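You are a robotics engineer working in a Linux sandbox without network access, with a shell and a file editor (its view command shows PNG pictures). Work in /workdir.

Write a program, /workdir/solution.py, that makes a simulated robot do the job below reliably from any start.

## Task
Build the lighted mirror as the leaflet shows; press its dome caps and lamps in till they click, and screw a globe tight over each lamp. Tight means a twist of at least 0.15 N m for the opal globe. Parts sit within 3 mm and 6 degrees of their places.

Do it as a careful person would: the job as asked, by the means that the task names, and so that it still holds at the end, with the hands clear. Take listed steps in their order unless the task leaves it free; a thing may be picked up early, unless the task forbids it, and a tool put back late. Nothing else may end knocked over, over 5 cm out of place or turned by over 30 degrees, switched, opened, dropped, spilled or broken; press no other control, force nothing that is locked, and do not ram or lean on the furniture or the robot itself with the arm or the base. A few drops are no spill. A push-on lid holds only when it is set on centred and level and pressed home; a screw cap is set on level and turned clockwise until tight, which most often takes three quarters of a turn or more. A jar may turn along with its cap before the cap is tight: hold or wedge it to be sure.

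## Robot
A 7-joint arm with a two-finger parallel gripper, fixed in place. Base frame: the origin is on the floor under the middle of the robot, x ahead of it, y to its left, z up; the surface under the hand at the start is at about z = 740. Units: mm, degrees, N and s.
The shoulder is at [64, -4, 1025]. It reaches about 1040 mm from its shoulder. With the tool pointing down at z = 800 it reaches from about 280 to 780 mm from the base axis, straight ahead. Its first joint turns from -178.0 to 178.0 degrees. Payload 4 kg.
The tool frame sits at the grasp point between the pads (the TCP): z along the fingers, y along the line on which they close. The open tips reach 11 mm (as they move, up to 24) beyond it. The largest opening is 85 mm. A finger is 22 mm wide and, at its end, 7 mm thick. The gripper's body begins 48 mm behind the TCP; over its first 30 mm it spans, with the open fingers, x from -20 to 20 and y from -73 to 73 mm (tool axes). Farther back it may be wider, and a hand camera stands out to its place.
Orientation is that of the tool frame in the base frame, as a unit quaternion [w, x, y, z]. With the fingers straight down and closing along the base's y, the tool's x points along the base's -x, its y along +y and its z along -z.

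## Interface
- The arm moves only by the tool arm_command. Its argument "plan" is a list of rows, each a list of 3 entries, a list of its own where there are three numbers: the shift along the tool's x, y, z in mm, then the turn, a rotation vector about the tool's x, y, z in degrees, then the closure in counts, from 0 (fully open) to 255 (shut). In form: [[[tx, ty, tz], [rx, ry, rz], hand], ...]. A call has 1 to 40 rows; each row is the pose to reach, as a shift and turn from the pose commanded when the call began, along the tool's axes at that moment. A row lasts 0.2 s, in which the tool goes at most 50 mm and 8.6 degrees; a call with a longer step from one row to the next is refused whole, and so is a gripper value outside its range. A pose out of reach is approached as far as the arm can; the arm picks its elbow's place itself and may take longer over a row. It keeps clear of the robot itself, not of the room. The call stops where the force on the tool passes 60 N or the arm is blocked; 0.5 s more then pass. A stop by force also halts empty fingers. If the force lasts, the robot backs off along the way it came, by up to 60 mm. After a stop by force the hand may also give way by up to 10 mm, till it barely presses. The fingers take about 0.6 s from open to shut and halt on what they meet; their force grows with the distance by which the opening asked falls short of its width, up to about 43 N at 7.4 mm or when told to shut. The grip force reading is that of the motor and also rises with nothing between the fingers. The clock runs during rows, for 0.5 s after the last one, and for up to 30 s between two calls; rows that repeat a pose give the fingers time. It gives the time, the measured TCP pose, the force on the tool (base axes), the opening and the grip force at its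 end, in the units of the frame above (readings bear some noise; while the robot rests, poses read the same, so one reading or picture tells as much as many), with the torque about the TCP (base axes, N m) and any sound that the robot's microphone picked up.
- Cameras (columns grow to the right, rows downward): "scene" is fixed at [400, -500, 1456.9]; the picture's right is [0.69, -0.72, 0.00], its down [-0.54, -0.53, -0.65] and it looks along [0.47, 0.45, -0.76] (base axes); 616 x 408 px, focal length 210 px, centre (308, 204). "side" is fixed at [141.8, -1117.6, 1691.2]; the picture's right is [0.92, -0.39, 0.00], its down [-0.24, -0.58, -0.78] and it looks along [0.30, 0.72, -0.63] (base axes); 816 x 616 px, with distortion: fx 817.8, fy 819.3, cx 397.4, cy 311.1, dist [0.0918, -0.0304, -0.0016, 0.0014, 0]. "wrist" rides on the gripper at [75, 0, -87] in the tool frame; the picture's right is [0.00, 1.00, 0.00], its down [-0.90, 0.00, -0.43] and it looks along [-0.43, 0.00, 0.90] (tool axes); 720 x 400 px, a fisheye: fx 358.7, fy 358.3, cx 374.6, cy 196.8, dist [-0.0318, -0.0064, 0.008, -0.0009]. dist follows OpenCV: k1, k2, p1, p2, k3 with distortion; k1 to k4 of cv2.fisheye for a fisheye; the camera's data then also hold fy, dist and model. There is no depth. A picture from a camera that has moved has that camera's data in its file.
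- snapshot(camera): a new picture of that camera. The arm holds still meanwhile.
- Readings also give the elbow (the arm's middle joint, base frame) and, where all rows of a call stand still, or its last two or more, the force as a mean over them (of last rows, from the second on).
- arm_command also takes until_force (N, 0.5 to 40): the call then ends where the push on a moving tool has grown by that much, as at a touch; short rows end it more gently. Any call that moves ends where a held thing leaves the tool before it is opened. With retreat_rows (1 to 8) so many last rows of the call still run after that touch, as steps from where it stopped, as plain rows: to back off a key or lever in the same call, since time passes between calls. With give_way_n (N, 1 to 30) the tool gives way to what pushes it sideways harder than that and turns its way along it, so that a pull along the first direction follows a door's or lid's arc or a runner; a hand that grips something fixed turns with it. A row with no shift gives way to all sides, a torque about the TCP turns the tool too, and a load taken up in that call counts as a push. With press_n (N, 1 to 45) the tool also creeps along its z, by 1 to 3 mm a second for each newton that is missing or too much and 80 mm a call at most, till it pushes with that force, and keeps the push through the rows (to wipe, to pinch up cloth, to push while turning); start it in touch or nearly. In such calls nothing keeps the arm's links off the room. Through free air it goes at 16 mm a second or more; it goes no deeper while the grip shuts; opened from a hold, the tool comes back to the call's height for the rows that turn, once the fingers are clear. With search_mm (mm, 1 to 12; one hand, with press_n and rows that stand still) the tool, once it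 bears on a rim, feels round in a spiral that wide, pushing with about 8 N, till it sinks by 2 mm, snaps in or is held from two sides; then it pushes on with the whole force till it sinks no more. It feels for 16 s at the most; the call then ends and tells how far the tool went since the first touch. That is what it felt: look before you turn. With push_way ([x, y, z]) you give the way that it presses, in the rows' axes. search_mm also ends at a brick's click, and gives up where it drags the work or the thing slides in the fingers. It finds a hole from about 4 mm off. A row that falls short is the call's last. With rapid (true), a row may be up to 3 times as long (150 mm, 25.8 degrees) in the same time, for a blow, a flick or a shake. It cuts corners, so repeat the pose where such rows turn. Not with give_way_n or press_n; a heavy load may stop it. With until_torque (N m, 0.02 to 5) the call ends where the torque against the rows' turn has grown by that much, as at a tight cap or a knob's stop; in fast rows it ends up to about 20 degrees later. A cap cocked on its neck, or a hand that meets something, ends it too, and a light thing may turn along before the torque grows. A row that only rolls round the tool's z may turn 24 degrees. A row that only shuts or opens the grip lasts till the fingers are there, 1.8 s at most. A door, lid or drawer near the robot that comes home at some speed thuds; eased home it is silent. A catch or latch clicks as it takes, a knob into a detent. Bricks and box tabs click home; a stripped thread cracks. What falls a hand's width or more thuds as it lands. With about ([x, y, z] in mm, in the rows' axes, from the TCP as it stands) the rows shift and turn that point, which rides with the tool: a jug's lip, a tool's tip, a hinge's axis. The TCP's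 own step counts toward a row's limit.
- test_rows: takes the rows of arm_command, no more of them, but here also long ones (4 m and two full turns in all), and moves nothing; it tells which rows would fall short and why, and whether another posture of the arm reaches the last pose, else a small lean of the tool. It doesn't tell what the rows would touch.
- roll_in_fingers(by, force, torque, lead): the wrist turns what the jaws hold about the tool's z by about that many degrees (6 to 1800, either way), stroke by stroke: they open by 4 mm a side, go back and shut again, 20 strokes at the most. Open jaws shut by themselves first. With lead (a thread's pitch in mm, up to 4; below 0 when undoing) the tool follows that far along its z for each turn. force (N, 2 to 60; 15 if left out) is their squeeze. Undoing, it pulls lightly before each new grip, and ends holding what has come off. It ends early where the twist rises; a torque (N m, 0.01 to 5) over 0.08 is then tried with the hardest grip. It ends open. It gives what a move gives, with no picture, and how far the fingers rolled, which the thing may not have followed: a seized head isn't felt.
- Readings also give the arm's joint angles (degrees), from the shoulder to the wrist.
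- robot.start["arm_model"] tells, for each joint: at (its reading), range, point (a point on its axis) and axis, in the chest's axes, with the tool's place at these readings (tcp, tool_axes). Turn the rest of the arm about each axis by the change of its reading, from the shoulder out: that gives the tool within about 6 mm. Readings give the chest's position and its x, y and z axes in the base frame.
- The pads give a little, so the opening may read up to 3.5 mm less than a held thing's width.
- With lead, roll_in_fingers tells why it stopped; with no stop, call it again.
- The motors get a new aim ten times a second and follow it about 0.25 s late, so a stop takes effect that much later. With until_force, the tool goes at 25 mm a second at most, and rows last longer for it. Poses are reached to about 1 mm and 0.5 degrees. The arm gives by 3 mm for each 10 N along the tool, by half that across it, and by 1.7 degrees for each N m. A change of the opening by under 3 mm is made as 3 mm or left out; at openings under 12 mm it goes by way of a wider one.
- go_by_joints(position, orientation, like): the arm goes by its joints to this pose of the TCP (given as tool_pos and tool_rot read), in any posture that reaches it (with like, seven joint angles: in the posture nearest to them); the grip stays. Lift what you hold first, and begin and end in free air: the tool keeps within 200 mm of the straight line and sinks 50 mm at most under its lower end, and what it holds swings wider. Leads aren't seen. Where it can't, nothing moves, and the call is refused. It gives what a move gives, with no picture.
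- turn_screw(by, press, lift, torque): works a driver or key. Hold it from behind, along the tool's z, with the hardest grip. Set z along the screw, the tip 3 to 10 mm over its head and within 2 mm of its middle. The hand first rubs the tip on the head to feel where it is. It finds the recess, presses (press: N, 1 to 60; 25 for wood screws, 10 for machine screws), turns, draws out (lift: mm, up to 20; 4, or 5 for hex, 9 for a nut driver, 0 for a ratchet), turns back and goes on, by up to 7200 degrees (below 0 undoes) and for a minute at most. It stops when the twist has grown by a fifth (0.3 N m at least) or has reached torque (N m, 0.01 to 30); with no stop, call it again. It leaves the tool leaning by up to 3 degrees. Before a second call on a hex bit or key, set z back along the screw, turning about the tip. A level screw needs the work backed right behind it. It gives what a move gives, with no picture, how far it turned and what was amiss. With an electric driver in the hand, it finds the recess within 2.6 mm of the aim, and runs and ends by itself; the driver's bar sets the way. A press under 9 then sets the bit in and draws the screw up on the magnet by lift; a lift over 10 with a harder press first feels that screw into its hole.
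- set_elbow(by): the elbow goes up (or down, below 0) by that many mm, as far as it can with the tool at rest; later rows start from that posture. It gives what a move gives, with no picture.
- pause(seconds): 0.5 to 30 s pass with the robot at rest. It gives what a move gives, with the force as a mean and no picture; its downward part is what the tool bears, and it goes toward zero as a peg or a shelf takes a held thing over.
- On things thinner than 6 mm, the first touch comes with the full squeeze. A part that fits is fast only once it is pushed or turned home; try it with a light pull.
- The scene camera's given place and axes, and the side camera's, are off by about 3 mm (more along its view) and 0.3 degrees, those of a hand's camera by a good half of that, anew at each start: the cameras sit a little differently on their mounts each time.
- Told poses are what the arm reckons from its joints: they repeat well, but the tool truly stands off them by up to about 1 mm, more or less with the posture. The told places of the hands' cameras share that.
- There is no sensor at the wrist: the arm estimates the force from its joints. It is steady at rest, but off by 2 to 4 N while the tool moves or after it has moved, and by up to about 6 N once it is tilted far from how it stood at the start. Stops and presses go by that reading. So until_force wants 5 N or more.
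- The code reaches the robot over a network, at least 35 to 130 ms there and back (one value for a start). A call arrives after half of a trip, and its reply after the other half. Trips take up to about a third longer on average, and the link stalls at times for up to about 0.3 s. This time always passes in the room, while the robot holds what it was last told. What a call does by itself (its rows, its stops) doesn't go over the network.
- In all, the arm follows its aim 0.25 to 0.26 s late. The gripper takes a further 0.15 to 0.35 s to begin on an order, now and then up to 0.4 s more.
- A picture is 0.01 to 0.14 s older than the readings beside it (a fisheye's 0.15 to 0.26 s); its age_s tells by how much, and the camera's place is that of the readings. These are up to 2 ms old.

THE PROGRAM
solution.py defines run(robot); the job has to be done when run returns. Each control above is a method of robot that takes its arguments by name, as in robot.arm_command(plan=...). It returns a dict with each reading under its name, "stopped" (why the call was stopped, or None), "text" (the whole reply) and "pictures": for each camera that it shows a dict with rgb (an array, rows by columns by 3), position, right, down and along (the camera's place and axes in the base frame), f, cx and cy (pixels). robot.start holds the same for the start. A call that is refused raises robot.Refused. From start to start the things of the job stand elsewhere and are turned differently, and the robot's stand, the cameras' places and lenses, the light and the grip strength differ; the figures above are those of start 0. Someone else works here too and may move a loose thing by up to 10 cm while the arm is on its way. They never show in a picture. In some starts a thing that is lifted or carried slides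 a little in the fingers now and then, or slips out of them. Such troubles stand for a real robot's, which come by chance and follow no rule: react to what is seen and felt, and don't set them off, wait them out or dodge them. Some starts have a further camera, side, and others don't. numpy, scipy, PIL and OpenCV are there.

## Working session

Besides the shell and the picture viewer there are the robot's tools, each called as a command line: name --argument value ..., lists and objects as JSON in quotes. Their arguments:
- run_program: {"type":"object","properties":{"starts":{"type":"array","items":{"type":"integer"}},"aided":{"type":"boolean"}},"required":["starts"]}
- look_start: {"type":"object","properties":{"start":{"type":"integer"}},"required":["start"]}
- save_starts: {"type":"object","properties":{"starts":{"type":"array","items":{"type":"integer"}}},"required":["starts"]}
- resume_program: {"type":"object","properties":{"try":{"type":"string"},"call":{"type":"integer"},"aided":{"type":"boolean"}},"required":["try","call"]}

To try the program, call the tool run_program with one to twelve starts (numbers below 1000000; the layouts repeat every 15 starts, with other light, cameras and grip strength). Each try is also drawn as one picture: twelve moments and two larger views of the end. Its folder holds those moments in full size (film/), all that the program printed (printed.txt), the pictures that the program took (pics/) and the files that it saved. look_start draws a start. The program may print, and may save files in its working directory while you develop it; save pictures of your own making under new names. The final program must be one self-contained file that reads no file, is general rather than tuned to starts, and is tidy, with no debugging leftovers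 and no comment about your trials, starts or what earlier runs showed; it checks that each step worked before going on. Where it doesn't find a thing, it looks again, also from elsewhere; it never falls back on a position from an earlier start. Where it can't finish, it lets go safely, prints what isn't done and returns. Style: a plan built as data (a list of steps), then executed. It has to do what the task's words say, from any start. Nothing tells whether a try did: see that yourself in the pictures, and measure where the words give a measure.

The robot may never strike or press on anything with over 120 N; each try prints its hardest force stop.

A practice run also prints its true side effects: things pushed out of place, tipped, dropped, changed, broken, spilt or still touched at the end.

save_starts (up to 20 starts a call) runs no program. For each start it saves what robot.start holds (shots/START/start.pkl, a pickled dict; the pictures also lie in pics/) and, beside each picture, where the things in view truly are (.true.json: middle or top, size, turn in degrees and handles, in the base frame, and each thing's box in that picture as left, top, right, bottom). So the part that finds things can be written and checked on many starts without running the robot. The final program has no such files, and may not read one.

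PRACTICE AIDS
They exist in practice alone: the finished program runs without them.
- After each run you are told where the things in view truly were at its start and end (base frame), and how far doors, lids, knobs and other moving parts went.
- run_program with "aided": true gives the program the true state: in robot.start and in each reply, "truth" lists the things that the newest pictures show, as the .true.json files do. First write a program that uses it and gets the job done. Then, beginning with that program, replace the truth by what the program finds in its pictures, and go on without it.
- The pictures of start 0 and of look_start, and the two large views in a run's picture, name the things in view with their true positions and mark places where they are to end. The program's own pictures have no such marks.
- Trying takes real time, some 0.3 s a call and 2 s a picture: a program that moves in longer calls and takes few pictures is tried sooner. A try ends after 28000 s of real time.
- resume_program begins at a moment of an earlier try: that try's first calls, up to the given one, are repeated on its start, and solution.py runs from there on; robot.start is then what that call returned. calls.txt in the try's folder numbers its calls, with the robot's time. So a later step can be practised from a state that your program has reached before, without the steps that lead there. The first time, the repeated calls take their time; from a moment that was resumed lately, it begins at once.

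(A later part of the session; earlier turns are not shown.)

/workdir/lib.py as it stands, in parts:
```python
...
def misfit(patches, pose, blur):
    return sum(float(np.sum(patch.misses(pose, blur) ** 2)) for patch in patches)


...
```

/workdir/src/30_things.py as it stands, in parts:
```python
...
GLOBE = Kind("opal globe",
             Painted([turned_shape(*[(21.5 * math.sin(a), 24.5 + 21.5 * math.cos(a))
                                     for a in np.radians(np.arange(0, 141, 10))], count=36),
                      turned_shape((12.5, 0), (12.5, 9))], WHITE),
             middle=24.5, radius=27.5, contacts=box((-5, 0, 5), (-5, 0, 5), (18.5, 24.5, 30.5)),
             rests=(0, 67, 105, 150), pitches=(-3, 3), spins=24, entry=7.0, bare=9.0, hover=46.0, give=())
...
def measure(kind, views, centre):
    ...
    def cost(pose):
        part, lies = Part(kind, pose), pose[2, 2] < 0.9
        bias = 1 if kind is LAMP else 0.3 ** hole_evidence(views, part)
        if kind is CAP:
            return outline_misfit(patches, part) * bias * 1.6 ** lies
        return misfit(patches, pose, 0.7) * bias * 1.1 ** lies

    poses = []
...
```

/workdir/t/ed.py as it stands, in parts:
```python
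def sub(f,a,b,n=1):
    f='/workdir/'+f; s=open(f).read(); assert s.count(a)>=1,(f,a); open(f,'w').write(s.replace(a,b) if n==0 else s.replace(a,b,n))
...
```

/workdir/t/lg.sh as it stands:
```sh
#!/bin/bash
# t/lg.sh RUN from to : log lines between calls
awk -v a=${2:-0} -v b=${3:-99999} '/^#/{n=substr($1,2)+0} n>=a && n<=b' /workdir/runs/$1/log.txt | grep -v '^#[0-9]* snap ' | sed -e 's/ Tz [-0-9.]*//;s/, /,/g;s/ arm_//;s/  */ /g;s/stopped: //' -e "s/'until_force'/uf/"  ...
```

```bash
cd /workdir && cat t/g2.py; timeout 500 python3 -m t.m3 016_start10 016_start14 | grep -v "  [a-z ]*cap\| lamp"
```

```text
# globe inspections offline
from t.g1 import *
for d in sys.argv[1:]:
    d='runs/'+d; T=table(d); cam=camera_of(d); fs=sorted(glob.glob(d+'/v*.pkl')); tags=[pickle.load(open(f,'rb'))['tag'] for f in fs]; i=0; T.loose=[]
    print(d,'leaflet',T.leaflet[:3,3].round(),round(bearing(T.leaflet[:3,0]),1))
    while i<len(fs)-1:
        if tags[i].startswith('part globe') and tags[i+1]==tags[i]:
            vs=[view(f,cam) for f in fs[i:i+2]]; c=np.array(tags[i].split()[2:],float); t=time.time()
            p=measure(GLOBE,T.uncluttered(vs,c),c); ts=[x for x in vs[1].truth+vs[0].truth if 'globe' in x['name'] and norm(x['centre']-c)<20]
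            print('  ',fs[i][-8:-4],p.centre.round(1),'tilt %d head %d like %.2f'%(p.tilt,bearing(p.pose[:3,2]),p.likeness),ts and (ts[0]['tilt'],ts[0]['yaw']),'%.1fs'%(time.time()-t)); i+=2
        else: i+=1
016_start10 25.0 s [4, 6, 6]
   pane (array([  -4.4, -263.6,   16. ]), array([-0. , -0. ,  0.1]))   board (array([  -4.5, -289.1,    0. ]), array([ 0.,  0., -0.]))   rack (array([-81.4, 295.3,   0. ]), array([ 0.,  0., -0.]))   leaflet (array([141.3, -35.5,   0. ]), array([0., 0., 1.]))
   globe [-44. 466.  27.] 1.00 tilt 0  0 
   globe [  5. 369.  35.] 1.00 tilt 0 [-0.6 -0.1  4. ] 0 
   globe [237. 367.  26.] 1.00 tilt 54 [-0.5  0.   2.7] 0 
   globe [177. 267.  26.] 1.00 tilt 44  0 
   globe [270. 226.  26.] 0.99 tilt 49 [-0.3  0.1  3.1] 0 
   globe [  5. 295.  35.] 0.97 tilt 0 [-0.6 -0.2  4. ] 0 
016_start14 23.4 s [4, 6, 6]
   pane (array([  13.5, -266.9,   16. ]), array([-0. ,  0. ,  3.2]))   board (array([  15.4, -291.6,    0. ]), array([0. , 0. , 3.4]))   rack (array([-94.3, 288.1,   0. ]), array([0. , 0. , 3.1]))   leaflet (array([170.8, -19.3,   0. ]), array([0., 0., 4.]))
   globe [ 73. 273.  33.] 1.00 tilt 0  0 
   globe [ -8. 293.  34.] 1.00 tilt 0 [ 0.7 -1.1  3.4] 0 
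   globe [-13. 367.  36.] 1.00 tilt 19 [ 0.7 -0.7  5. ] 0 
   globe [237. 281.  26.] 0.99 tilt 51 [ 0.7 -1.9  3.1] 0 
   globe [-261.  318.   26.] 0.98 tilt 0  90 
   globe [227. 213.  28.] 0.97 tilt 59 [-2.4 -2.9  7.2] 67 
```

View /workdir/v/a.png

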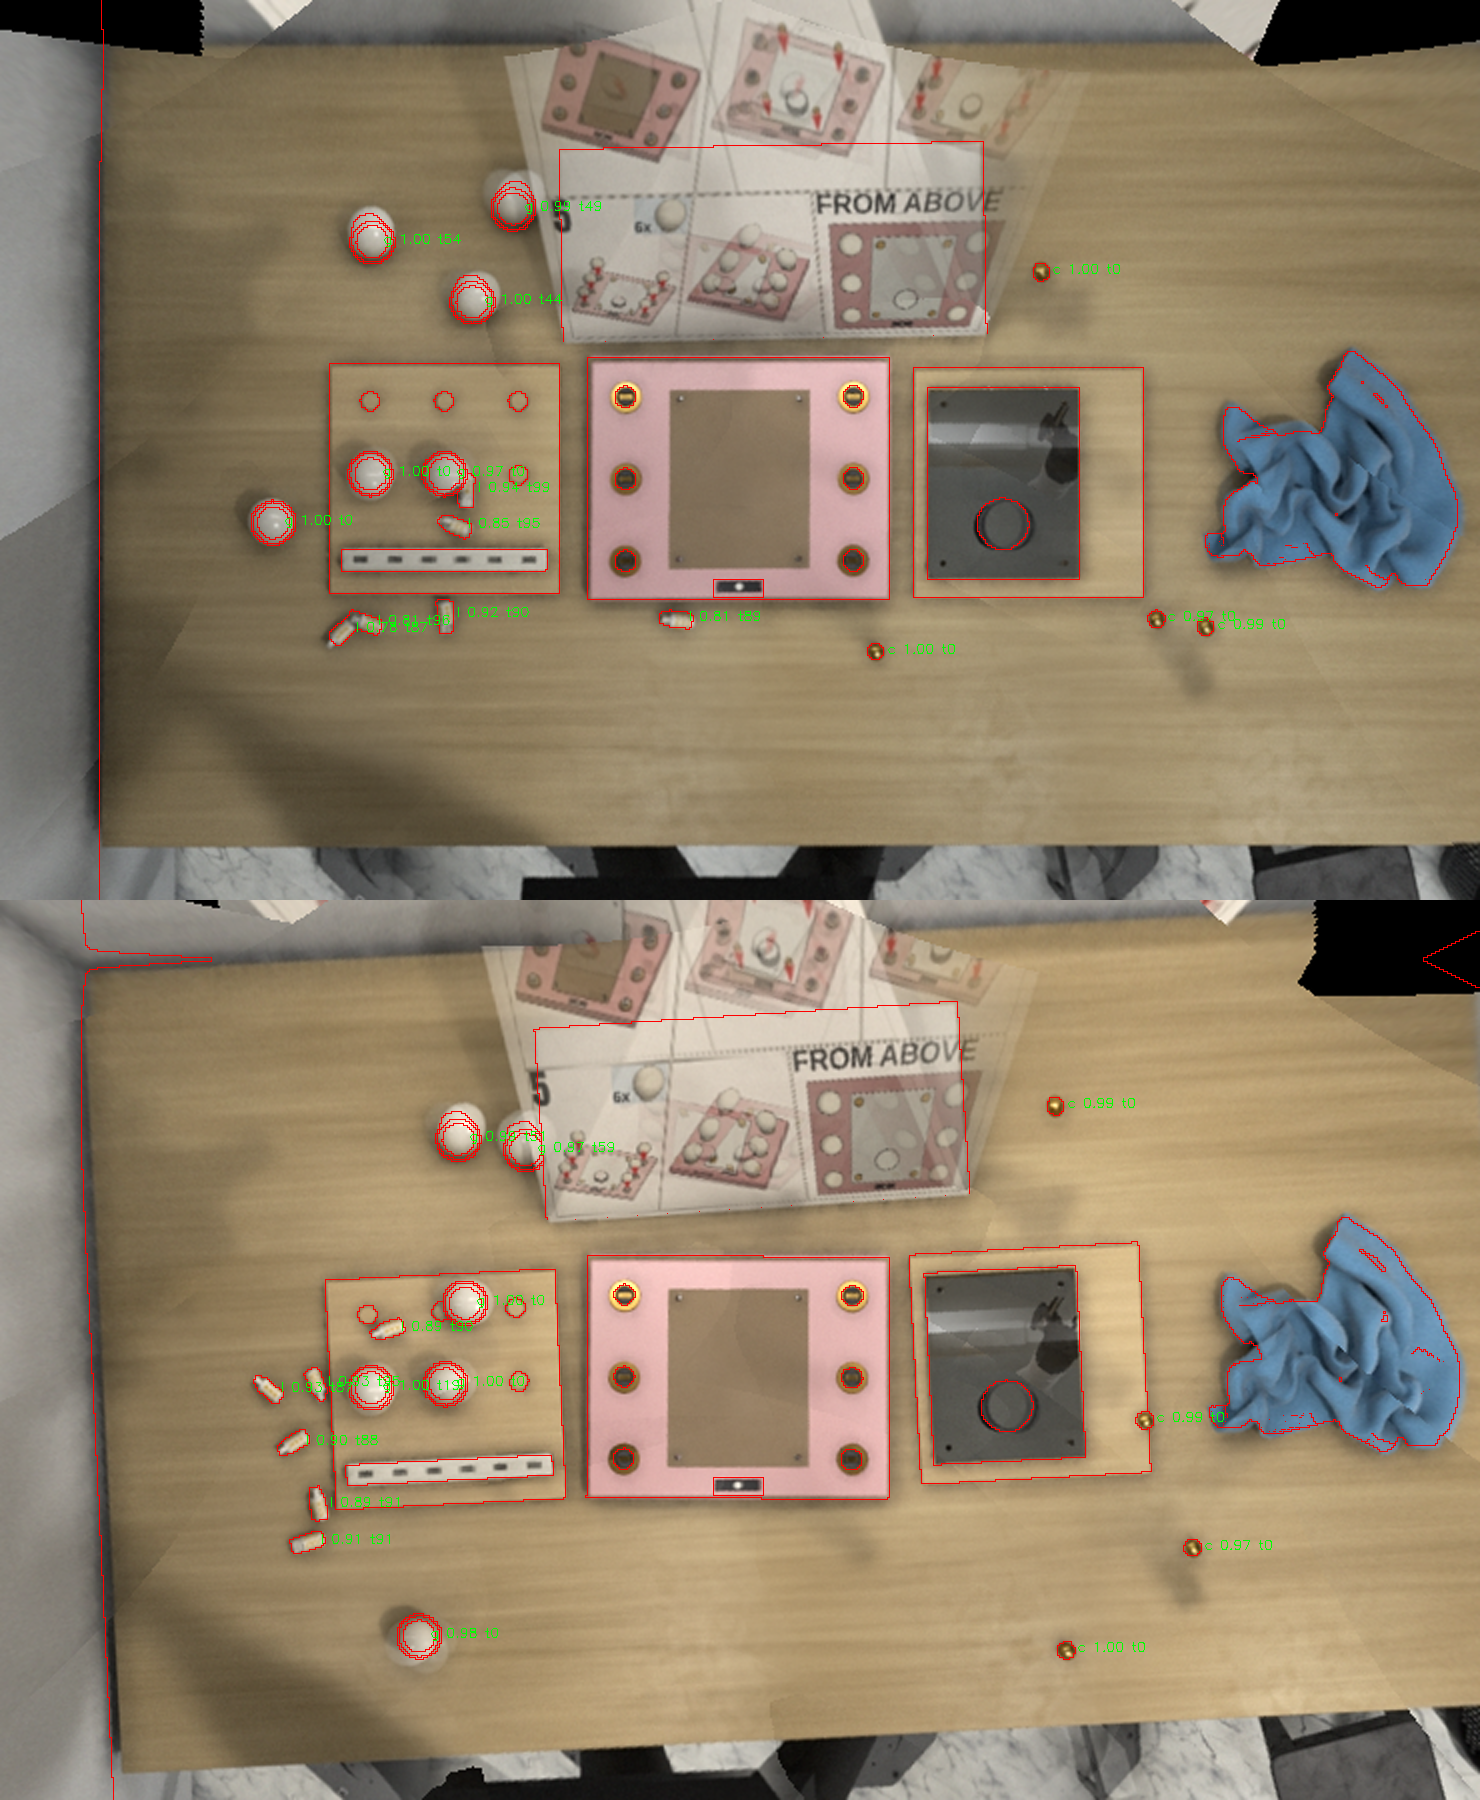

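```bash
cd /workdir && cat t/ed.py && python3 - <<'E'
from t.ed import *
sub('src/30_things.py',"""        return misfit(patches, pose, 0.7) * bias * 1.1 ** lies
""","""        unsteady = kind is GLOBE and 10 < part.tilt < 57
        return misfit(patches, pose, 0.7) * bias * 1.1 ** lies * 3 ** unsteady
""")
E
./mk.sh t/dev.py t/devjob.py; rm -f runs/*/table.pk; timeout 550 python3 -m t.g1 g 016_start10 016_start14; timeout 300 python3 -m t.g2 016_start10 016_start14
```

```text
def sub(f,a,b,n=1):
    f='/workdir/'+f; s=open(f).read(); assert s.count(a)>=1,(f,a); open(f,'w').write(s.replace(a,b) if n==0 else s.replace(a,b,n))
def between(f,a,b,new):
    f='/workdir/'+f; s=open(f).read(); i=s.index(a); j=s.index(b,i+1) if b else len(s); open(f,'w').write(s[:i]+new+s[j:])
016_start10
globe [-44. 466.  24.] t0 c 0.22 head 59 pitch 0 open 61 sq 1 alpha 0 rdy 1 in-tool [ 0.  -0.   8.9] 0.2s 
globe [  5. 369.  32.] t0 c 0.06 head 29 pitch 0 open 61 sq 1 alpha 0 rdy 1 in-tool [-0.  -0.   8.9] 0.1s 
globe [177. 267.  24.] t0 c 3.15 head 14 pitch 22 open 61 sq 1 alpha 22 rdy 0 in-tool [ 0.7 -0.   9.2] 0.1s | rest 1.74 [-160.  237.   33.] 0.6s
globe [237. 367.  24.] t0 c 3.33 head 44 pitch 44 open 61 sq 1 alpha 45 rdy 0 in-tool [-1.1  0.   7.8] 0.1s | rest 2.83 [-198. -315.   31.] 0.5s
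globe [  5. 295.  32.] t0 c 0.00 head 29 pitch 0 open 61 sq 1 alpha 0 rdy 1 in-tool [-0.  -0.   8.9] 0.1s 
globe [270. 226.  24.] t0 c 6.01 head -30 pitch 44 open 53 sq 1 alpha 45 rdy 0 in-tool [ 3.1  0.  12. ] 0.2s | rest 2.78 [-195. -310.   31.] 0.5s
016_start14
globe [ 73. 273.  32.] t0 c 0.03 head 3 pitch 0 open 61 sq 1 alpha 0 rdy 1 in-tool [-0.   0.   8.9] 0.1s 
globe [ -8. 293.  32.] t0 c 0.00 head 33 pitch 0 open 61 sq 1 alpha 0 rdy 1 in-tool [-0.   0.   8.9] 0.1s 
globe [-13. 367.  32.] t0 c 0.00 head 33 pitch 0 open 61 sq 1 alpha 0 rdy 1 in-tool [-0.   0.   8.9] 0.1s 
globe [-261.  318.   24.] t0 c 0.02 head -56 pitch 0 open 61 sq 1 alpha 0 rdy 1 in-tool [0.  0.  8.9] 0.1s 
globe [237. 281.  24.] t0 c 3.70 head -26 pitch 44 open 53 sq 1 alpha 45 rdy 0 in-tool [ 3.1  0.  12. ] 0.2s | rest 2.28 [-155. -232.   31.] 0.4s
globe [227. 213.  24.] t59 NONE 0.1s 
runs/016_start10 leaflet [741. -40. 740.] 1.0
   0544 [604.7 290.8 773.5] tilt 0 head 0 like 0.98 (0, -92.0) 2.6s
   0596 [604.7 363.9 774.6] tilt 0 head 0 like 1.00 (0, -90.0) 2.7s
   0650 [556.4 460.9 766. ] tilt 0 head 0 like 0.99 [] 2.5s
   0703 [776.5 262.1 765.6] tilt 0 head 0 like 1.00 [] 2.5s
   0724 [440.6 276.6 765.8] tilt 0 head 0 like 0.99 [] 2.4s
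   0779 [836.4 361.7 765.2] tilt 0 head 0 like 1.00 (0, -116.0) 2.5s
   0800 [439.6 276.1 765.7] tilt 0 head 0 like 0.99 (0, -42.0) 2.5s
   0858 [869.  220.9 767.3] tilt 0 head 0 like 0.97 (0, 142.0) 2.0s
   0910 [869.9 220.3 765.2] tilt 114 head 94 like 0.87 (0, 142.0) 2.4s
   0955 [869.5 220.8 765.8] tilt 0 head 0 like 0.93 (0, 142.0) 1.9s
   1004 [869.2 220.8 766.9] tilt 0 head 0 like 0.96 (0, 142.0) 1.9s
   1049 [869.  220.8 767.1] tilt 0 head 0 like 0.95 (0, 142.0) 2.2s
   1100 [869.3 220.6 766.8] tilt 0 head 0 like 0.96 (0, 142.0) 2.1s
   1145 [869.8 220.  765.6] tilt 0 head 0 like 0.90 (0, 142.0) 2.0s
   1194 [869.8 220.6 766.1] tilt 139 head 96 like 0.94 (0, 142.0) 2.4s
runs/016_start14 leaflet [ 767. -133.  740.] 0.7
   0534 [605.6 189.  774.1] tilt 0 head 0 like 0.98 (0, -90.0) 2.4s
   0586 [605.9 263.  773.6] tilt 0 head 0 like 0.99 (0, -90.0) 2.4s
   0638 [355.3 228.9 765.8] tilt 0 head 0 like 0.99 [] 2.4s
   0691 [685.3 165.1 773.5] tilt 0 head 0 like 0.98 [] 2.4s
   0745 [849.2 163.9 766. ] tilt 0 head 0 like 1.00 (0, -30.0) 2.4s
   0771 [ 428.  -335.7  766.1] tilt 0 head 0 like 0.98 (0, 60.0) 2.4s
   0826 [836.6  97.8 766.3] tilt 58 head 179 like 0.50 (67, 27.0) 2.4s
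   0883 [836.3  97.1 767.1] tilt 59 head -178 like 0.50 (67, 27.0) 2.3s
   0894 [827.4  98.6 765.6] tilt 71 head 166 like 0.99 (90, 79.0) 2.3s
   0905 [829.8 110.6 764.8] tilt 70 head 166 like 1.00 (90, 78.0) 2.1s
   0953 [941.3  61.4 770.6] tilt 100 head 106 like 0.78 [] 1.5s
   1000 [828.9 111.2 765.8] tilt 79 head 169 like 0.99 (90, 78.0) 2.2s
   1026 [ 417.5 -336.4  764.2] tilt 87 head -107 like 0.97 (90, 164.0) 2.1s
   1094 [ 427.9 -335.9  764.3] tilt 80 head -75 like 0.98 (90, -166.0) 2.3s
   1115 [ 335.5 -413.8  765.8] tilt 0 head 0 like 1.00 (0, -70.0) 2.0s
```

```bash
cd /workdir && for s in 1 2 3 4 6 8 10 11 12 13 14; do echo "== $s: $(tail -1 runs/016_start$s/log.txt | grep -o ' t [0-9.]* r[0-9]*')"; awk '/^#/{n=substr($1,2)+0} /=== STEP/{step=$3" "$4" "$5} /TROUBLE/{print n, step, "|", $0}' runs/016_start$s/log.txt | sed 's/!!! TROUBLE//' | head -12; done
```

```text
== 1:  t 1342.3 r2161
== 2:  t 1482.1 r2403
57 press_in dome cap |  the dome cap is not where it was
416 press_in capsule lamp |  the capsule lamp is not where it was
== 3:  t 1667.1 r2648
262 press_in capsule lamp |  what the hand held has slipped out
398 press_in capsule lamp |  no room for the fingers round the capsule lamp
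526 press_in capsule lamp |  the capsule lamp did not click
== 4:  t 1546.7 r2395
365 press_in capsule lamp |  the capsule lamp is not where it was
455 press_in capsule lamp |  the capsule lamp is not where it was
== 6:  t 1463.7 r2261
172 press_in capsule lamp |  the capsule lamp is not where it was
253 press_in capsule lamp |  the hand has slid off the place
== 8:  t 1348.5 r2098
== 10:  t 1875.2 r2756
158 press_in capsule lamp |  the capsule lamp did not click
436 press_in capsule lamp |  no room for the fingers round the capsule lamp
861 screw_on opal globe |  no room for the fingers round the opal globe
913 screw_on opal globe |  no room for the fingers round the opal globe
958 screw_on opal globe |  no room for the fingers round the opal globe
1007 screw_on opal globe |  no room for the fingers round the opal globe
1053 screw_on opal globe |  no room for the fingers round the opal globe
1103 screw_on opal globe |  no room for the fingers round the opal globe
1148 screw_on opal globe |  no room for the fingers round the opal globe
1197 screw_on opal globe |  no room for the fingers round the opal globe
== 11:  t 1604.3 r2309
3 lay_pane None call |  no table in sight
21 lay_pane None call |  the frame is nowhere to be seen
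26 lay_pane None call |  no table in sight
29 lay_pane None call |  no table in sight
44 lay_pane None call |  the frame is nowhere to be seen
49 lay_pane None call |  no table in sight
67 lay_pane None call |  the frame is nowhere to be seen
72 lay_pane None call |  no table in sight
75 lay_pane None call |  no table in sight
90 lay_pane None call |  the frame is nowhere to be seen
95 lay_pane None call |  no table in sight
113 lay_pane None call |  the frame is nowhere to be seen
== 12:  t 1701.8 r2586
147 press_in capsule lamp |  what the hand held has slipped out
== 13:  t 2367.6 r3486
56 press_in dome cap |  the dome cap is not where it was
276 press_in capsule lamp |  the capsule lamp did not click
346 press_in capsule lamp |  the hand has slid off the place
908 screw_on opal globe |  the globe does not go over the lamp
972 screw_on opal globe |  the globe does not go over the lamp
1035 screw_on opal globe |  the globe does not go over the lamp
1101 screw_on opal globe |  the globe does not go over the lamp
1173 screw_on opal globe |  the globe does not go over the lamp
1244 screw_on opal globe |  the globe does not go over the lamp
1310 screw_on opal globe |  the globe does not go over the lamp
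1373 screw_on opal globe |  the globe does not go over the lamp
== 14:  t 2012.4 r2855
56 press_in dome cap |  the dome cap is not where it was
444 press_in capsule lamp |  the capsule lamp is not where it was
834 screw_on opal globe |  the fingers met something beside the opal globe
911 screw_on opal globe |  the opal globe is not where it was
957 screw_on opal globe |  no room for the fingers round the opal globe
1044 screw_on opal globe |  the globe does not go over the lamp
```

```bash
cd /workdir && W=150 t/lg.sh 016_start3 380 440 | grep -v "^#" ; echo; W=150 t/lg.sh 016_start10 425 480 | grep -v "^#"
```

```text
= truth-hold in tool axes [ 0.6 -0.5 0.5] tilt 90 (mine 90.2) yaw -30.0 (mine 150.4)
= refine capsule lamp [-238.7 -160.7 51.8] tilt 90.2 like 0.94 dTRUE [-0.4 -1.7 -0.2] tilt 90 yaw -30.0 moved [0.1 0.1 0. ]
= held hold [-2.47 0. 24.89] alpha -37.6 skew 0.0 roll -80.1
= truth-hold in tool axes [ 0.1 -0.6 0.1] tilt 1 (mine 0.1) yaw 94.0 (mine -85.3)
= frame fit 0.72 [ 1.3 -1.05 -0.33] [0.14 0.02 0.38] dTRUE [ 0.9 0.8 -17.3] tilt 0 yaw -85.0
= present (-82,-114) at [ -98.7 -111.1 60.7] head 170 pitch -37
= lowered 8.9 [ 0.2 -0.2]
= lowered -4.0 [ 2.5 -0.6]
=== STEP press_in capsule lamp call 391
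= inspected capsule lamp [182.2 166.6 2.6] tilt 110.2 like 0.54 dTRUE [ 94.9 62.6 -39.4] tilt 0 yaw -86.0
= grasp inf False
!!! TROUBLE no room for the fingers round the capsule lamp
= frame fit 0.77 [ 0.67 0.86 -0.69] [-0.09 0.18 -1.31] dTRUE [ -0. 1.4 -17.7] tilt 0 yaw -85.0
= table [ 649. -150.6 740. ] [('dome cap',0,0),('capsule lamp',2,2),('opal globe',6,6)] [] mount [ 77.8 -0.43 -91.56] weak []

=== STEP press_in capsule lamp call 425
= inspected capsule lamp [ 323.8 -211.9 4.7] tilt 92.7 like 0.55 dTRUE [241.8 -98.5 -37.3] tilt 0 yaw 90.0
= grasp inf False
!!! TROUBLE no room for the fingers round the capsule lamp
= frame fit 0.70 [ 0.01 -0.43 -0.42] [-0.08 0.28 -0.02] dTRUE [ 0. 0.6 -17.4] tilt 0 yaw -90.0
= table [600. -4.4 740. ] [('dome cap',0,0),('capsule lamp',1,1),('opal globe',6,6)] [] mount [ 73.78 1.08 -88.26] weak []
```

```bash
cd /workdir && for a in "3 512 530" "10 146 162" "13 264 280" "13 336 350" "6 243 256"; do set -- $a; echo "== $a"; W=175 t/lg.sh 016_start$1 $2 $3 | sed 's/ j \[[^]]*\]//' | grep -v "= refine\|frame fit\|truth-hold"; done
```

```text
== 3 512 530
#512 3 t 818.0 r1245 [428.1,-320.1,795.5] F [0.1,-1.5,0.0] w 31.9
#513 12 {uf: 7.0} t 821.0 r1247 [428.7,-319.9,765.7] F [-1.4,0.3,1.3] w 31.9
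= lowered 0.0 [0. 0.5]
#514 1 t 822.1 r1248 [428.7,-319.9,765.7] F [-1.4,0.4,1.4] w 13.9
#515 5 t 823.7 r1250 [428.9,-320.1,810.2] F [0.2,0.1,-0.4] w 13.9
= held hold [-0.26 0. 25.6 ] alpha -45.8 skew 0.0 roll 4.6
#517 set_ 0 {'by': 300} t 827.0 r1255 [428.7,-320.4,810.4] F [0.2,1.0,-0.1] w 13.9 out of reach,approached as far as the arm can: row 1
#519 27 t 833.1 r1263 [541.5,-66.5,829.4] F [-0.5,0.0,0.7] w 13.9
#520 8 t 835.2 r1265 [559.3,-26.4,823.7] F [-0.7,-0.1,0.0] w 13.9
#522 3 t 836.5 r1268 [558.1,-26.4,816.5] F [-0.5,-0.1,0.8] w 13.9
= present (-82,114) at [-80.8 132.3 60.3] head 85 pitch -45
#523 13 {uf: 7.0} t 838.8 r1271 [557.5,-27.2,808.5] F [-1.0,-0.4,0.6] w 13.9 stopped in row 8: TOUCH
= lowered 8.2 [ 0.3 -0.3]
#524 10 {'press_n': 10,'search_mm': 3} t 844.3 r1281 [557.3,-22.4,801.7] F [-1.2,1.2,1.9] w 13.9 the tool went since the first touch: [-0.7,4.6,-6.8] 
#525 23 {uf: 26} t 849.4 r1290 [557.5,-22.2,791.4] F [-1.3,1.1,3.6] w 13.9 stopped in row 23: TOUCH
= lowered -10.3 [0.2 0.2]
#526 30 {uf: 38} t 853.9 r1298 [557.8,-21.4,790.5] F [-2.5,0.2,4.3] w 13.9 stopped in row 19: TOUCH
= lowered -0.9 [0.5 1. ]
!!! TROUBLE the capsule lamp did not click
#527 5 t 855.5 r1301 [558.4,-19.8,828.6] F [-1.0,-0.2,-0.2] w 13.9
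= rest 3.66 at [-233.8 -149.7 25.6] head -124 pitch 44
#529 26 t 862.2 r1311 [441.1,-289.4,827.2] F [-0.7,0.4,-0.2] w 13.9
#530 7 t 864.2 r1313 [428.0,-320.6,795.4] F [-0.1,0.5,1.0] w 13.9
== 10 146 162
#147 3 t 249.6 r447 [435.4,404.5,796.2] F [-0.4,-0.7,-0.2] w 32.8
#148 12 {uf: 7.0} t 252.6 r449 [435.3,404.1,765.7] F [0.7,-0.9,-0.4] w 32.8
= lowered 0.0 [-0. -0.3]
#149 1 t 253.8 r450 [434.8,404.7,765.9] F [0.7,-0.2,-1.1] w 14.0
#150 5 t 255.3 r452 [435.1,404.0,811.5] F [0.2,1.2,-0.7] w 14.0
= held hold [ 1.57 0. 27.79] alpha -44.1 skew -0.0 roll 11.4
#153 35 t 263.8 r462 [678.8,-136.2,827.7] F [2.2,1.5,-1.2] w 14.0
#155 3 t 265.1 r465 [678.5,-135.5,820.2] F [3.0,-0.6,0.2] w 14.0
= present (82,-114) at [ 78.6 -131.8 64.4] head -101 pitch -44
#156 13 {uf: 7.0} t 268.2 r468 [679.1,-135.8,804.2] F [2.2,1.2,2.9] w 14.0
= lowered -0.2 [ 0.2 -0.4]
#157 23 {uf: 26} t 273.2 r476 [679.1,-136.2,796.8] F [1.8,0.5,2.2] w 13.5 stopped in row 22: TOUCH
= lowered -5.6 [ 0.2 -0.8]
#158 30 {uf: 38} t 278.3 r483 [679.4,-136.7,795.7] F [1.1,1.3,1.8] w 13.5 stopped in row 23: TOUCH
= lowered -1.1 [ 0.5 -1.3]
!!! TROUBLE the capsule lamp did not click
#159 5 t 279.9 r485 [678.6,-135.9,835.0] F [1.8,0.7,-1.9] w 13.5
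= rest 4.74 at [-192.7 -304.8 25.2] head -120 pitch 45
#161 15 t 284.4 r491 [408.0,-310.0,794.5] F [0.8,-2.0,1.3] w 13.5
#162 16 {uf: 7.0} t 287.8 r495 [408.4,-310.2,765.0] F [-0.1,-1.0,1.4] w 13.5 stopped in row 14: TOUCH
= lowered -0.2 [ 0.1 -0.5]
== 13 264 280
#264 1 t 446.0 r699 [410.4,-335.8,765.1] F [-0.8,-0.1,2.1] w 14.1
#265 5 t 447.6 r701 [410.0,-335.8,810.3] F [-0.7,-1.2,1.8] w 14.1
= held hold [-0.16 0. 25.18] alpha -45.9 skew 0.0 roll -15.8
#267 set_ 0 {'by': 300} t 451.7 r708 [410.0,-335.9,810.6] F [0.1,1.8,1.1] w 14.1 out of reach,approached as far as the arm can: row 1
#269 28 t 458.2 r717 [605.9,-37.7,831.4] F [-0.2,0.7,1.5] w 14.1
#270 9 t 460.7 r721 [643.3,19.1,824.8] F [-0.6,0.4,1.9] w 14.1
#272 3 t 462.2 r724 [643.6,17.1,817.4] F [0.2,0.9,1.4] w 14.1
= present (82,114) at [ 77.2 131.3 60.9] head 105 pitch -45
#273 13 {uf: 7.0} t 464.6 r728 [644.0,16.6,809.1] F [0.2,-0.1,2.1] w 14.1 stopped in row 9: TOUCH
= lowered 8.2 [ 0.3 -0.2]
#274 10 {'press_n': 10,'search_mm': 3} t 471.0 r740 [642.6,20.9,802.1] F [-0.4,0.3,6.4] w 14.1 the tool went since the first touch: [-1.5,4.0,-7.0] s
#275 23 {uf: 26} t 476.7 r749 [643.4,20.8,793.7] F [-1.9,-0.2,6.5] w 14.1 stopped in row 23: TOUCH
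= lowered -8.4 [ 0.8 -0.1]
#276 30 {uf: 38} t 481.6 r758 [643.2,21.7,792.2] F [-1.9,1.3,6.1] w 14.1 stopped in row 21: TOUCH
= lowered -1.5 [0.6 0.8]
!!! TROUBLE the capsule lamp did not click
#277 5 t 483.3 r760 [642.9,23.3,830.7] F [1.1,1.5,1.6] w 14.1
= rest 3.89 at [-162.1 -247.6 25. ] head 31 pitch 44
#279 22 t 489.6 r771 [393.2,-354.3,796.0] F [0.5,1.7,0.4] w 14.1
#280 16 {uf: 7.0} t 493.1 r775 [393.3,-354.7,766.2] F [0.3,0.6,0.2] w 14.1 stopped in row 14: TOUCH
= lowered 1.2 [ 0.4 -0.1]
== 13 336 350
#336 12 {uf: 7.0} t 579.0 r881 [382.5,-358.0,764.3] F [0.4,1.0,-0.5] w 32.3
= lowered 0.1 [-0.1 0.6]
#337 1 t 580.3 r882 [382.5,-358.0,764.3] F [0.1,1.1,-0.8] w 14.1
#338 5 t 581.9 r884 [382.5,-358.0,809.5] F [0.2,2.1,-1.1] w 14.1
= held hold [-1.78 0. 25.05] alpha -40.2 skew 0.0 roll -14.8
#340 set_ 0 {'by': 300} t 584.3 r889 [382.7,-358.2,809.4] F [-0.3,2.4,-0.5] w 14.1 out of reach,approached as far as the arm can: row 1
#342 31 t 591.7 r900 [644.9,19.5,825.7] F [-0.3,0.4,3.1] w 14.1
#344 3 t 593.2 r903 [644.4,16.8,818.0] F [1.6,1.3,1.1] w 14.1
= present (82,114) at [ 77.7 130.8 61.5] head 104 pitch -40
#345 13 {uf: 7.0} t 595.7 r907 [644.5,17.4,809.4] F [0.2,0.3,0.7] w 14.1 stopped in row 10: TOUCH
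= lowered 7.9 [0. 0.5]
#346 10 {'press_n': 10,'search_mm': 3} t 610.7 r939 [642.0,25.7,802.7] F [0.8,0.3,3.0] w 14.1 the tool went since the first touch: [-2.5,8.1,-6.4] sto
!!! TROUBLE the hand has slid off the place
#347 5 t 612.4 r942 [642.5,25.8,842.6] F [1.0,-0.2,1.6] w 14.1
= rest 4.24 at [-162.6 -248.6 24.4] head 31 pitch 49
#348 set_ 0 {'by': 300} t 615.1 r947 [642.5,25.6,842.7] F [1.1,-0.1,0.8] w 14.1 out of reach,approached as far as the arm can: row 1
#350 31 t 622.3 r959 [392.3,-355.7,793.4] F [0.9,2.2,0.3] w 14.1
== 6 243 256
#243 12 {uf: 7.0} t 384.2 r598 [428.4,-323.6,766.0] F [0.2,-3.5,-2.4] w 32.4
= lowered 0.3 [ 0.2 -0.5]
#244 1 t 385.4 r599 [428.4,-323.3,765.3] F [-0.9,-3.9,-2.3] w 14.0
#245 5 t 387.0 r601 [428.1,-323.2,810.9] F [0.6,-3.0,-2.8] w 14.0
= held hold [-1.13 -0. 25.72] alpha -44.9 skew 0.0 roll -6.2
#247 set_ 0 {'by': 300} t 390.1 r607 [428.2,-323.1,810.8] F [0.2,-4.4,-2.8] w 14.0 out of reach,approached as far as the arm can: row 1
#249 19 t 394.7 r612 [681.9,31.3,824.9] F [-1.9,3.9,-1.0] w 14.0
#251 3 t 396.0 r615 [682.0,31.2,817.2] F [-1.0,2.0,-1.7] w 14.0
= present (82,114) at [84.3 95. 61. ] head -83 pitch -44
#252 13 {uf: 7.0} t 398.6 r618 [682.0,30.3,808.6] F [-1.5,1.4,-1.3] w 14.0 stopped in row 10: TOUCH
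= lowered 7.6 [-0.5 -0.3]
#253 10 {'press_n': 10,'search_mm': 3} t 408.5 r637 [675.6,36.6,807.2] F [-0.4,-1.1,9.1] w 14.0 the tool went since the first touch: [-6.3,6.5,-1.
!!! TROUBLE the hand has slid off the place
#254 5 t 410.1 r639 [673.4,39.6,840.8] F [-0.9,2.8,-0.9] w 14.0
= rest 4.11 at [-159.2 -267.3 26. ] head -118 pitch 45
#255 set_ 0 {'by': 300} t 412.4 r643 [673.2,39.8,840.6] F [-0.6,1.5,-3.3] w 14.0 out of reach,approached as far as the arm can: row 1
```

```bash
cd /workdir && for a in "016_start3 254 264" "016_start12 139 149"; do set -- $a; echo "== $a"; W=200 t/lg.sh $1 $2 $3 | sed 's/ j \[[^]]*\]//' | grep -v "frame fit"; done; grep -h -i "left the tool\|leaves the tool\|slip\|thud" runs/01[3-6]_start*/log.txt | sed 's/ j \[[^]]*\]//' | cut -c1-230 | head -20
```

```text
== 016_start3 254 264
#255 7 t 431.1 r678 [715.8,91.0,826.5] F [-0.7,0.0,-0.5] w 85.2
= inspected capsule lamp [106.1 333.5 15.4] tilt 91.1 like 0.91 dTRUE [0.3 1.7 0.4] tilt 90 yaw -88.0
= grasp 4.80 at [108.1 333.6 39. ] head 4 pitch 0 open 32 hold [-2. -0. 23.63] alpha 91.1 skew 0.0 roll -1.2 False
#258 5 t 434.1 r683 [731.5,190.0,818.8] F [-0.1,1.2,0.0] w 32.9
= refine capsule lamp [106.5 333. 15.4] tilt 91.1 like 0.94 dTRUE [0.7 1.2 0.4] tilt 90 yaw -88.0 moved [ 0.4 -0.5 0. ]
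#260 3 t 435.4 r686 [731.3,189.4,809.2] F [-0.1,0.6,-0.7] w 32.9
#261 12 {uf: 7.0} t 438.4 r688 [731.8,189.7,779.1] F [1.5,0.2,0.9] w 32.9
= lowered 0.1 [0.1 0.2]
#262 1 t 439.8 r690 [733.5,188.9,783.4] F [0.8,-0.9,5.0] w 0.0
!!! TROUBLE what the hand held has slipped out
#263 1 t 441.6 r693 [733.8,188.9,785.2] F [0.0,0.5,3.3] w 7.9
#264 6 t 443.4 r694 [732.6,189.3,828.9] F [-0.9,-0.2,-0.9] w 7.9
== 016_start12 139 149
#140 7 t 253.4 r463 [487.9,221.2,830.3] F [-0.5,1.9,1.0] w 85.1
= inspected capsule lamp [-153.5 259.4 7.2] tilt 90.6 like 0.95 dTRUE [ 0.1 -1. 0.2] tilt 90 yaw 92.0
= grasp 2.70 at [-153.1 242.1 26.1] head 91 pitch 44 open 19 hold [-1.08 0. 25.56] alpha -45.6 skew 0.0 roll -2.5 True
#143 12 t 258.0 r468 [447.0,286.0,805.5] F [0.0,2.6,-0.5] w 18.7
= refine capsule lamp [-154. 258.6 7.2] tilt 90.6 like 0.95 dTRUE [-0.4 -1.8 0.2] tilt 90 yaw 92.0 moved [-0.5 -0.7 0. ]
#145 3 t 259.4 r471 [446.5,285.8,795.9] F [-0.1,4.1,0.6] w 18.7
#146 12 {uf: 7.0} t 262.5 r473 [447.5,285.1,765.5] F [-0.9,2.7,0.9] w 18.7
= lowered -0.6 [ 0.5 -0.8]
#147 1 t 263.7 r474 [447.5,285.1,765.6] F [-0.9,2.7,0.9] w 0.0
!!! TROUBLE what the hand held has slipped out
#148 1 t 265.0 r475 [447.5,285.1,765.6] F [-0.9,2.7,0.9] w 7.9
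#149 6 t 266.8 r476 [447.1,285.4,815.4] F [-0.7,3.2,0.7] w 7.9
#55 arm_ 20  t 105.5 r212 [658.4, -80.4, 813.0] F [0.8, -1.2, 1.0] Tz 0.02 w 0.0 stopped in row 17: the held thing left the tool; the commanded pose is now the measured one
!!! TROUBLE the arm stopped in row 17: the held thing left the tool; the commanded pose is now the measured one
#154 arm_ 5  t 266.0 r532 [586.1, -558.4, 813.4] F [0.1, -0.2, 0.0] Tz 0.0 w 0.0 stopped in row 5: the held thing left the tool; the commanded pose is now the measured one
!!! TROUBLE the arm stopped in row 5: the held thing left the tool; the commanded pose is now the measured one
#77 arm_ 19  t 147.1 r277 [597.3, -209.0, 828.5] F [-0.7, 0.7, 0.3] Tz -0.02 w 0.0 stopped in row 10: the held thing left the tool; the commanded pose is now the measured one
!!! TROUBLE the arm stopped in row 10: the held thing left the tool; the commanded pose is now the measured one
#282 arm_ 25  t 567.2 r1272 [451.0, -181.9, 811.5] F [0.2, 0.7, 0.9] Tz -0.08 w 0.0 stopped in row 11: the held thing left the tool; the commanded pose is now the measured one
!!! TROUBLE the arm stopped in row 11: the held thing left the tool; the commanded pose is now the measured one
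!!! TROUBLE what the hand held has slipped out
!!! TROUBLE what the hand held has slipped out
!!! TROUBLE what the hand held has slipped out
!!! TROUBLE what the hand held has slipped out
```

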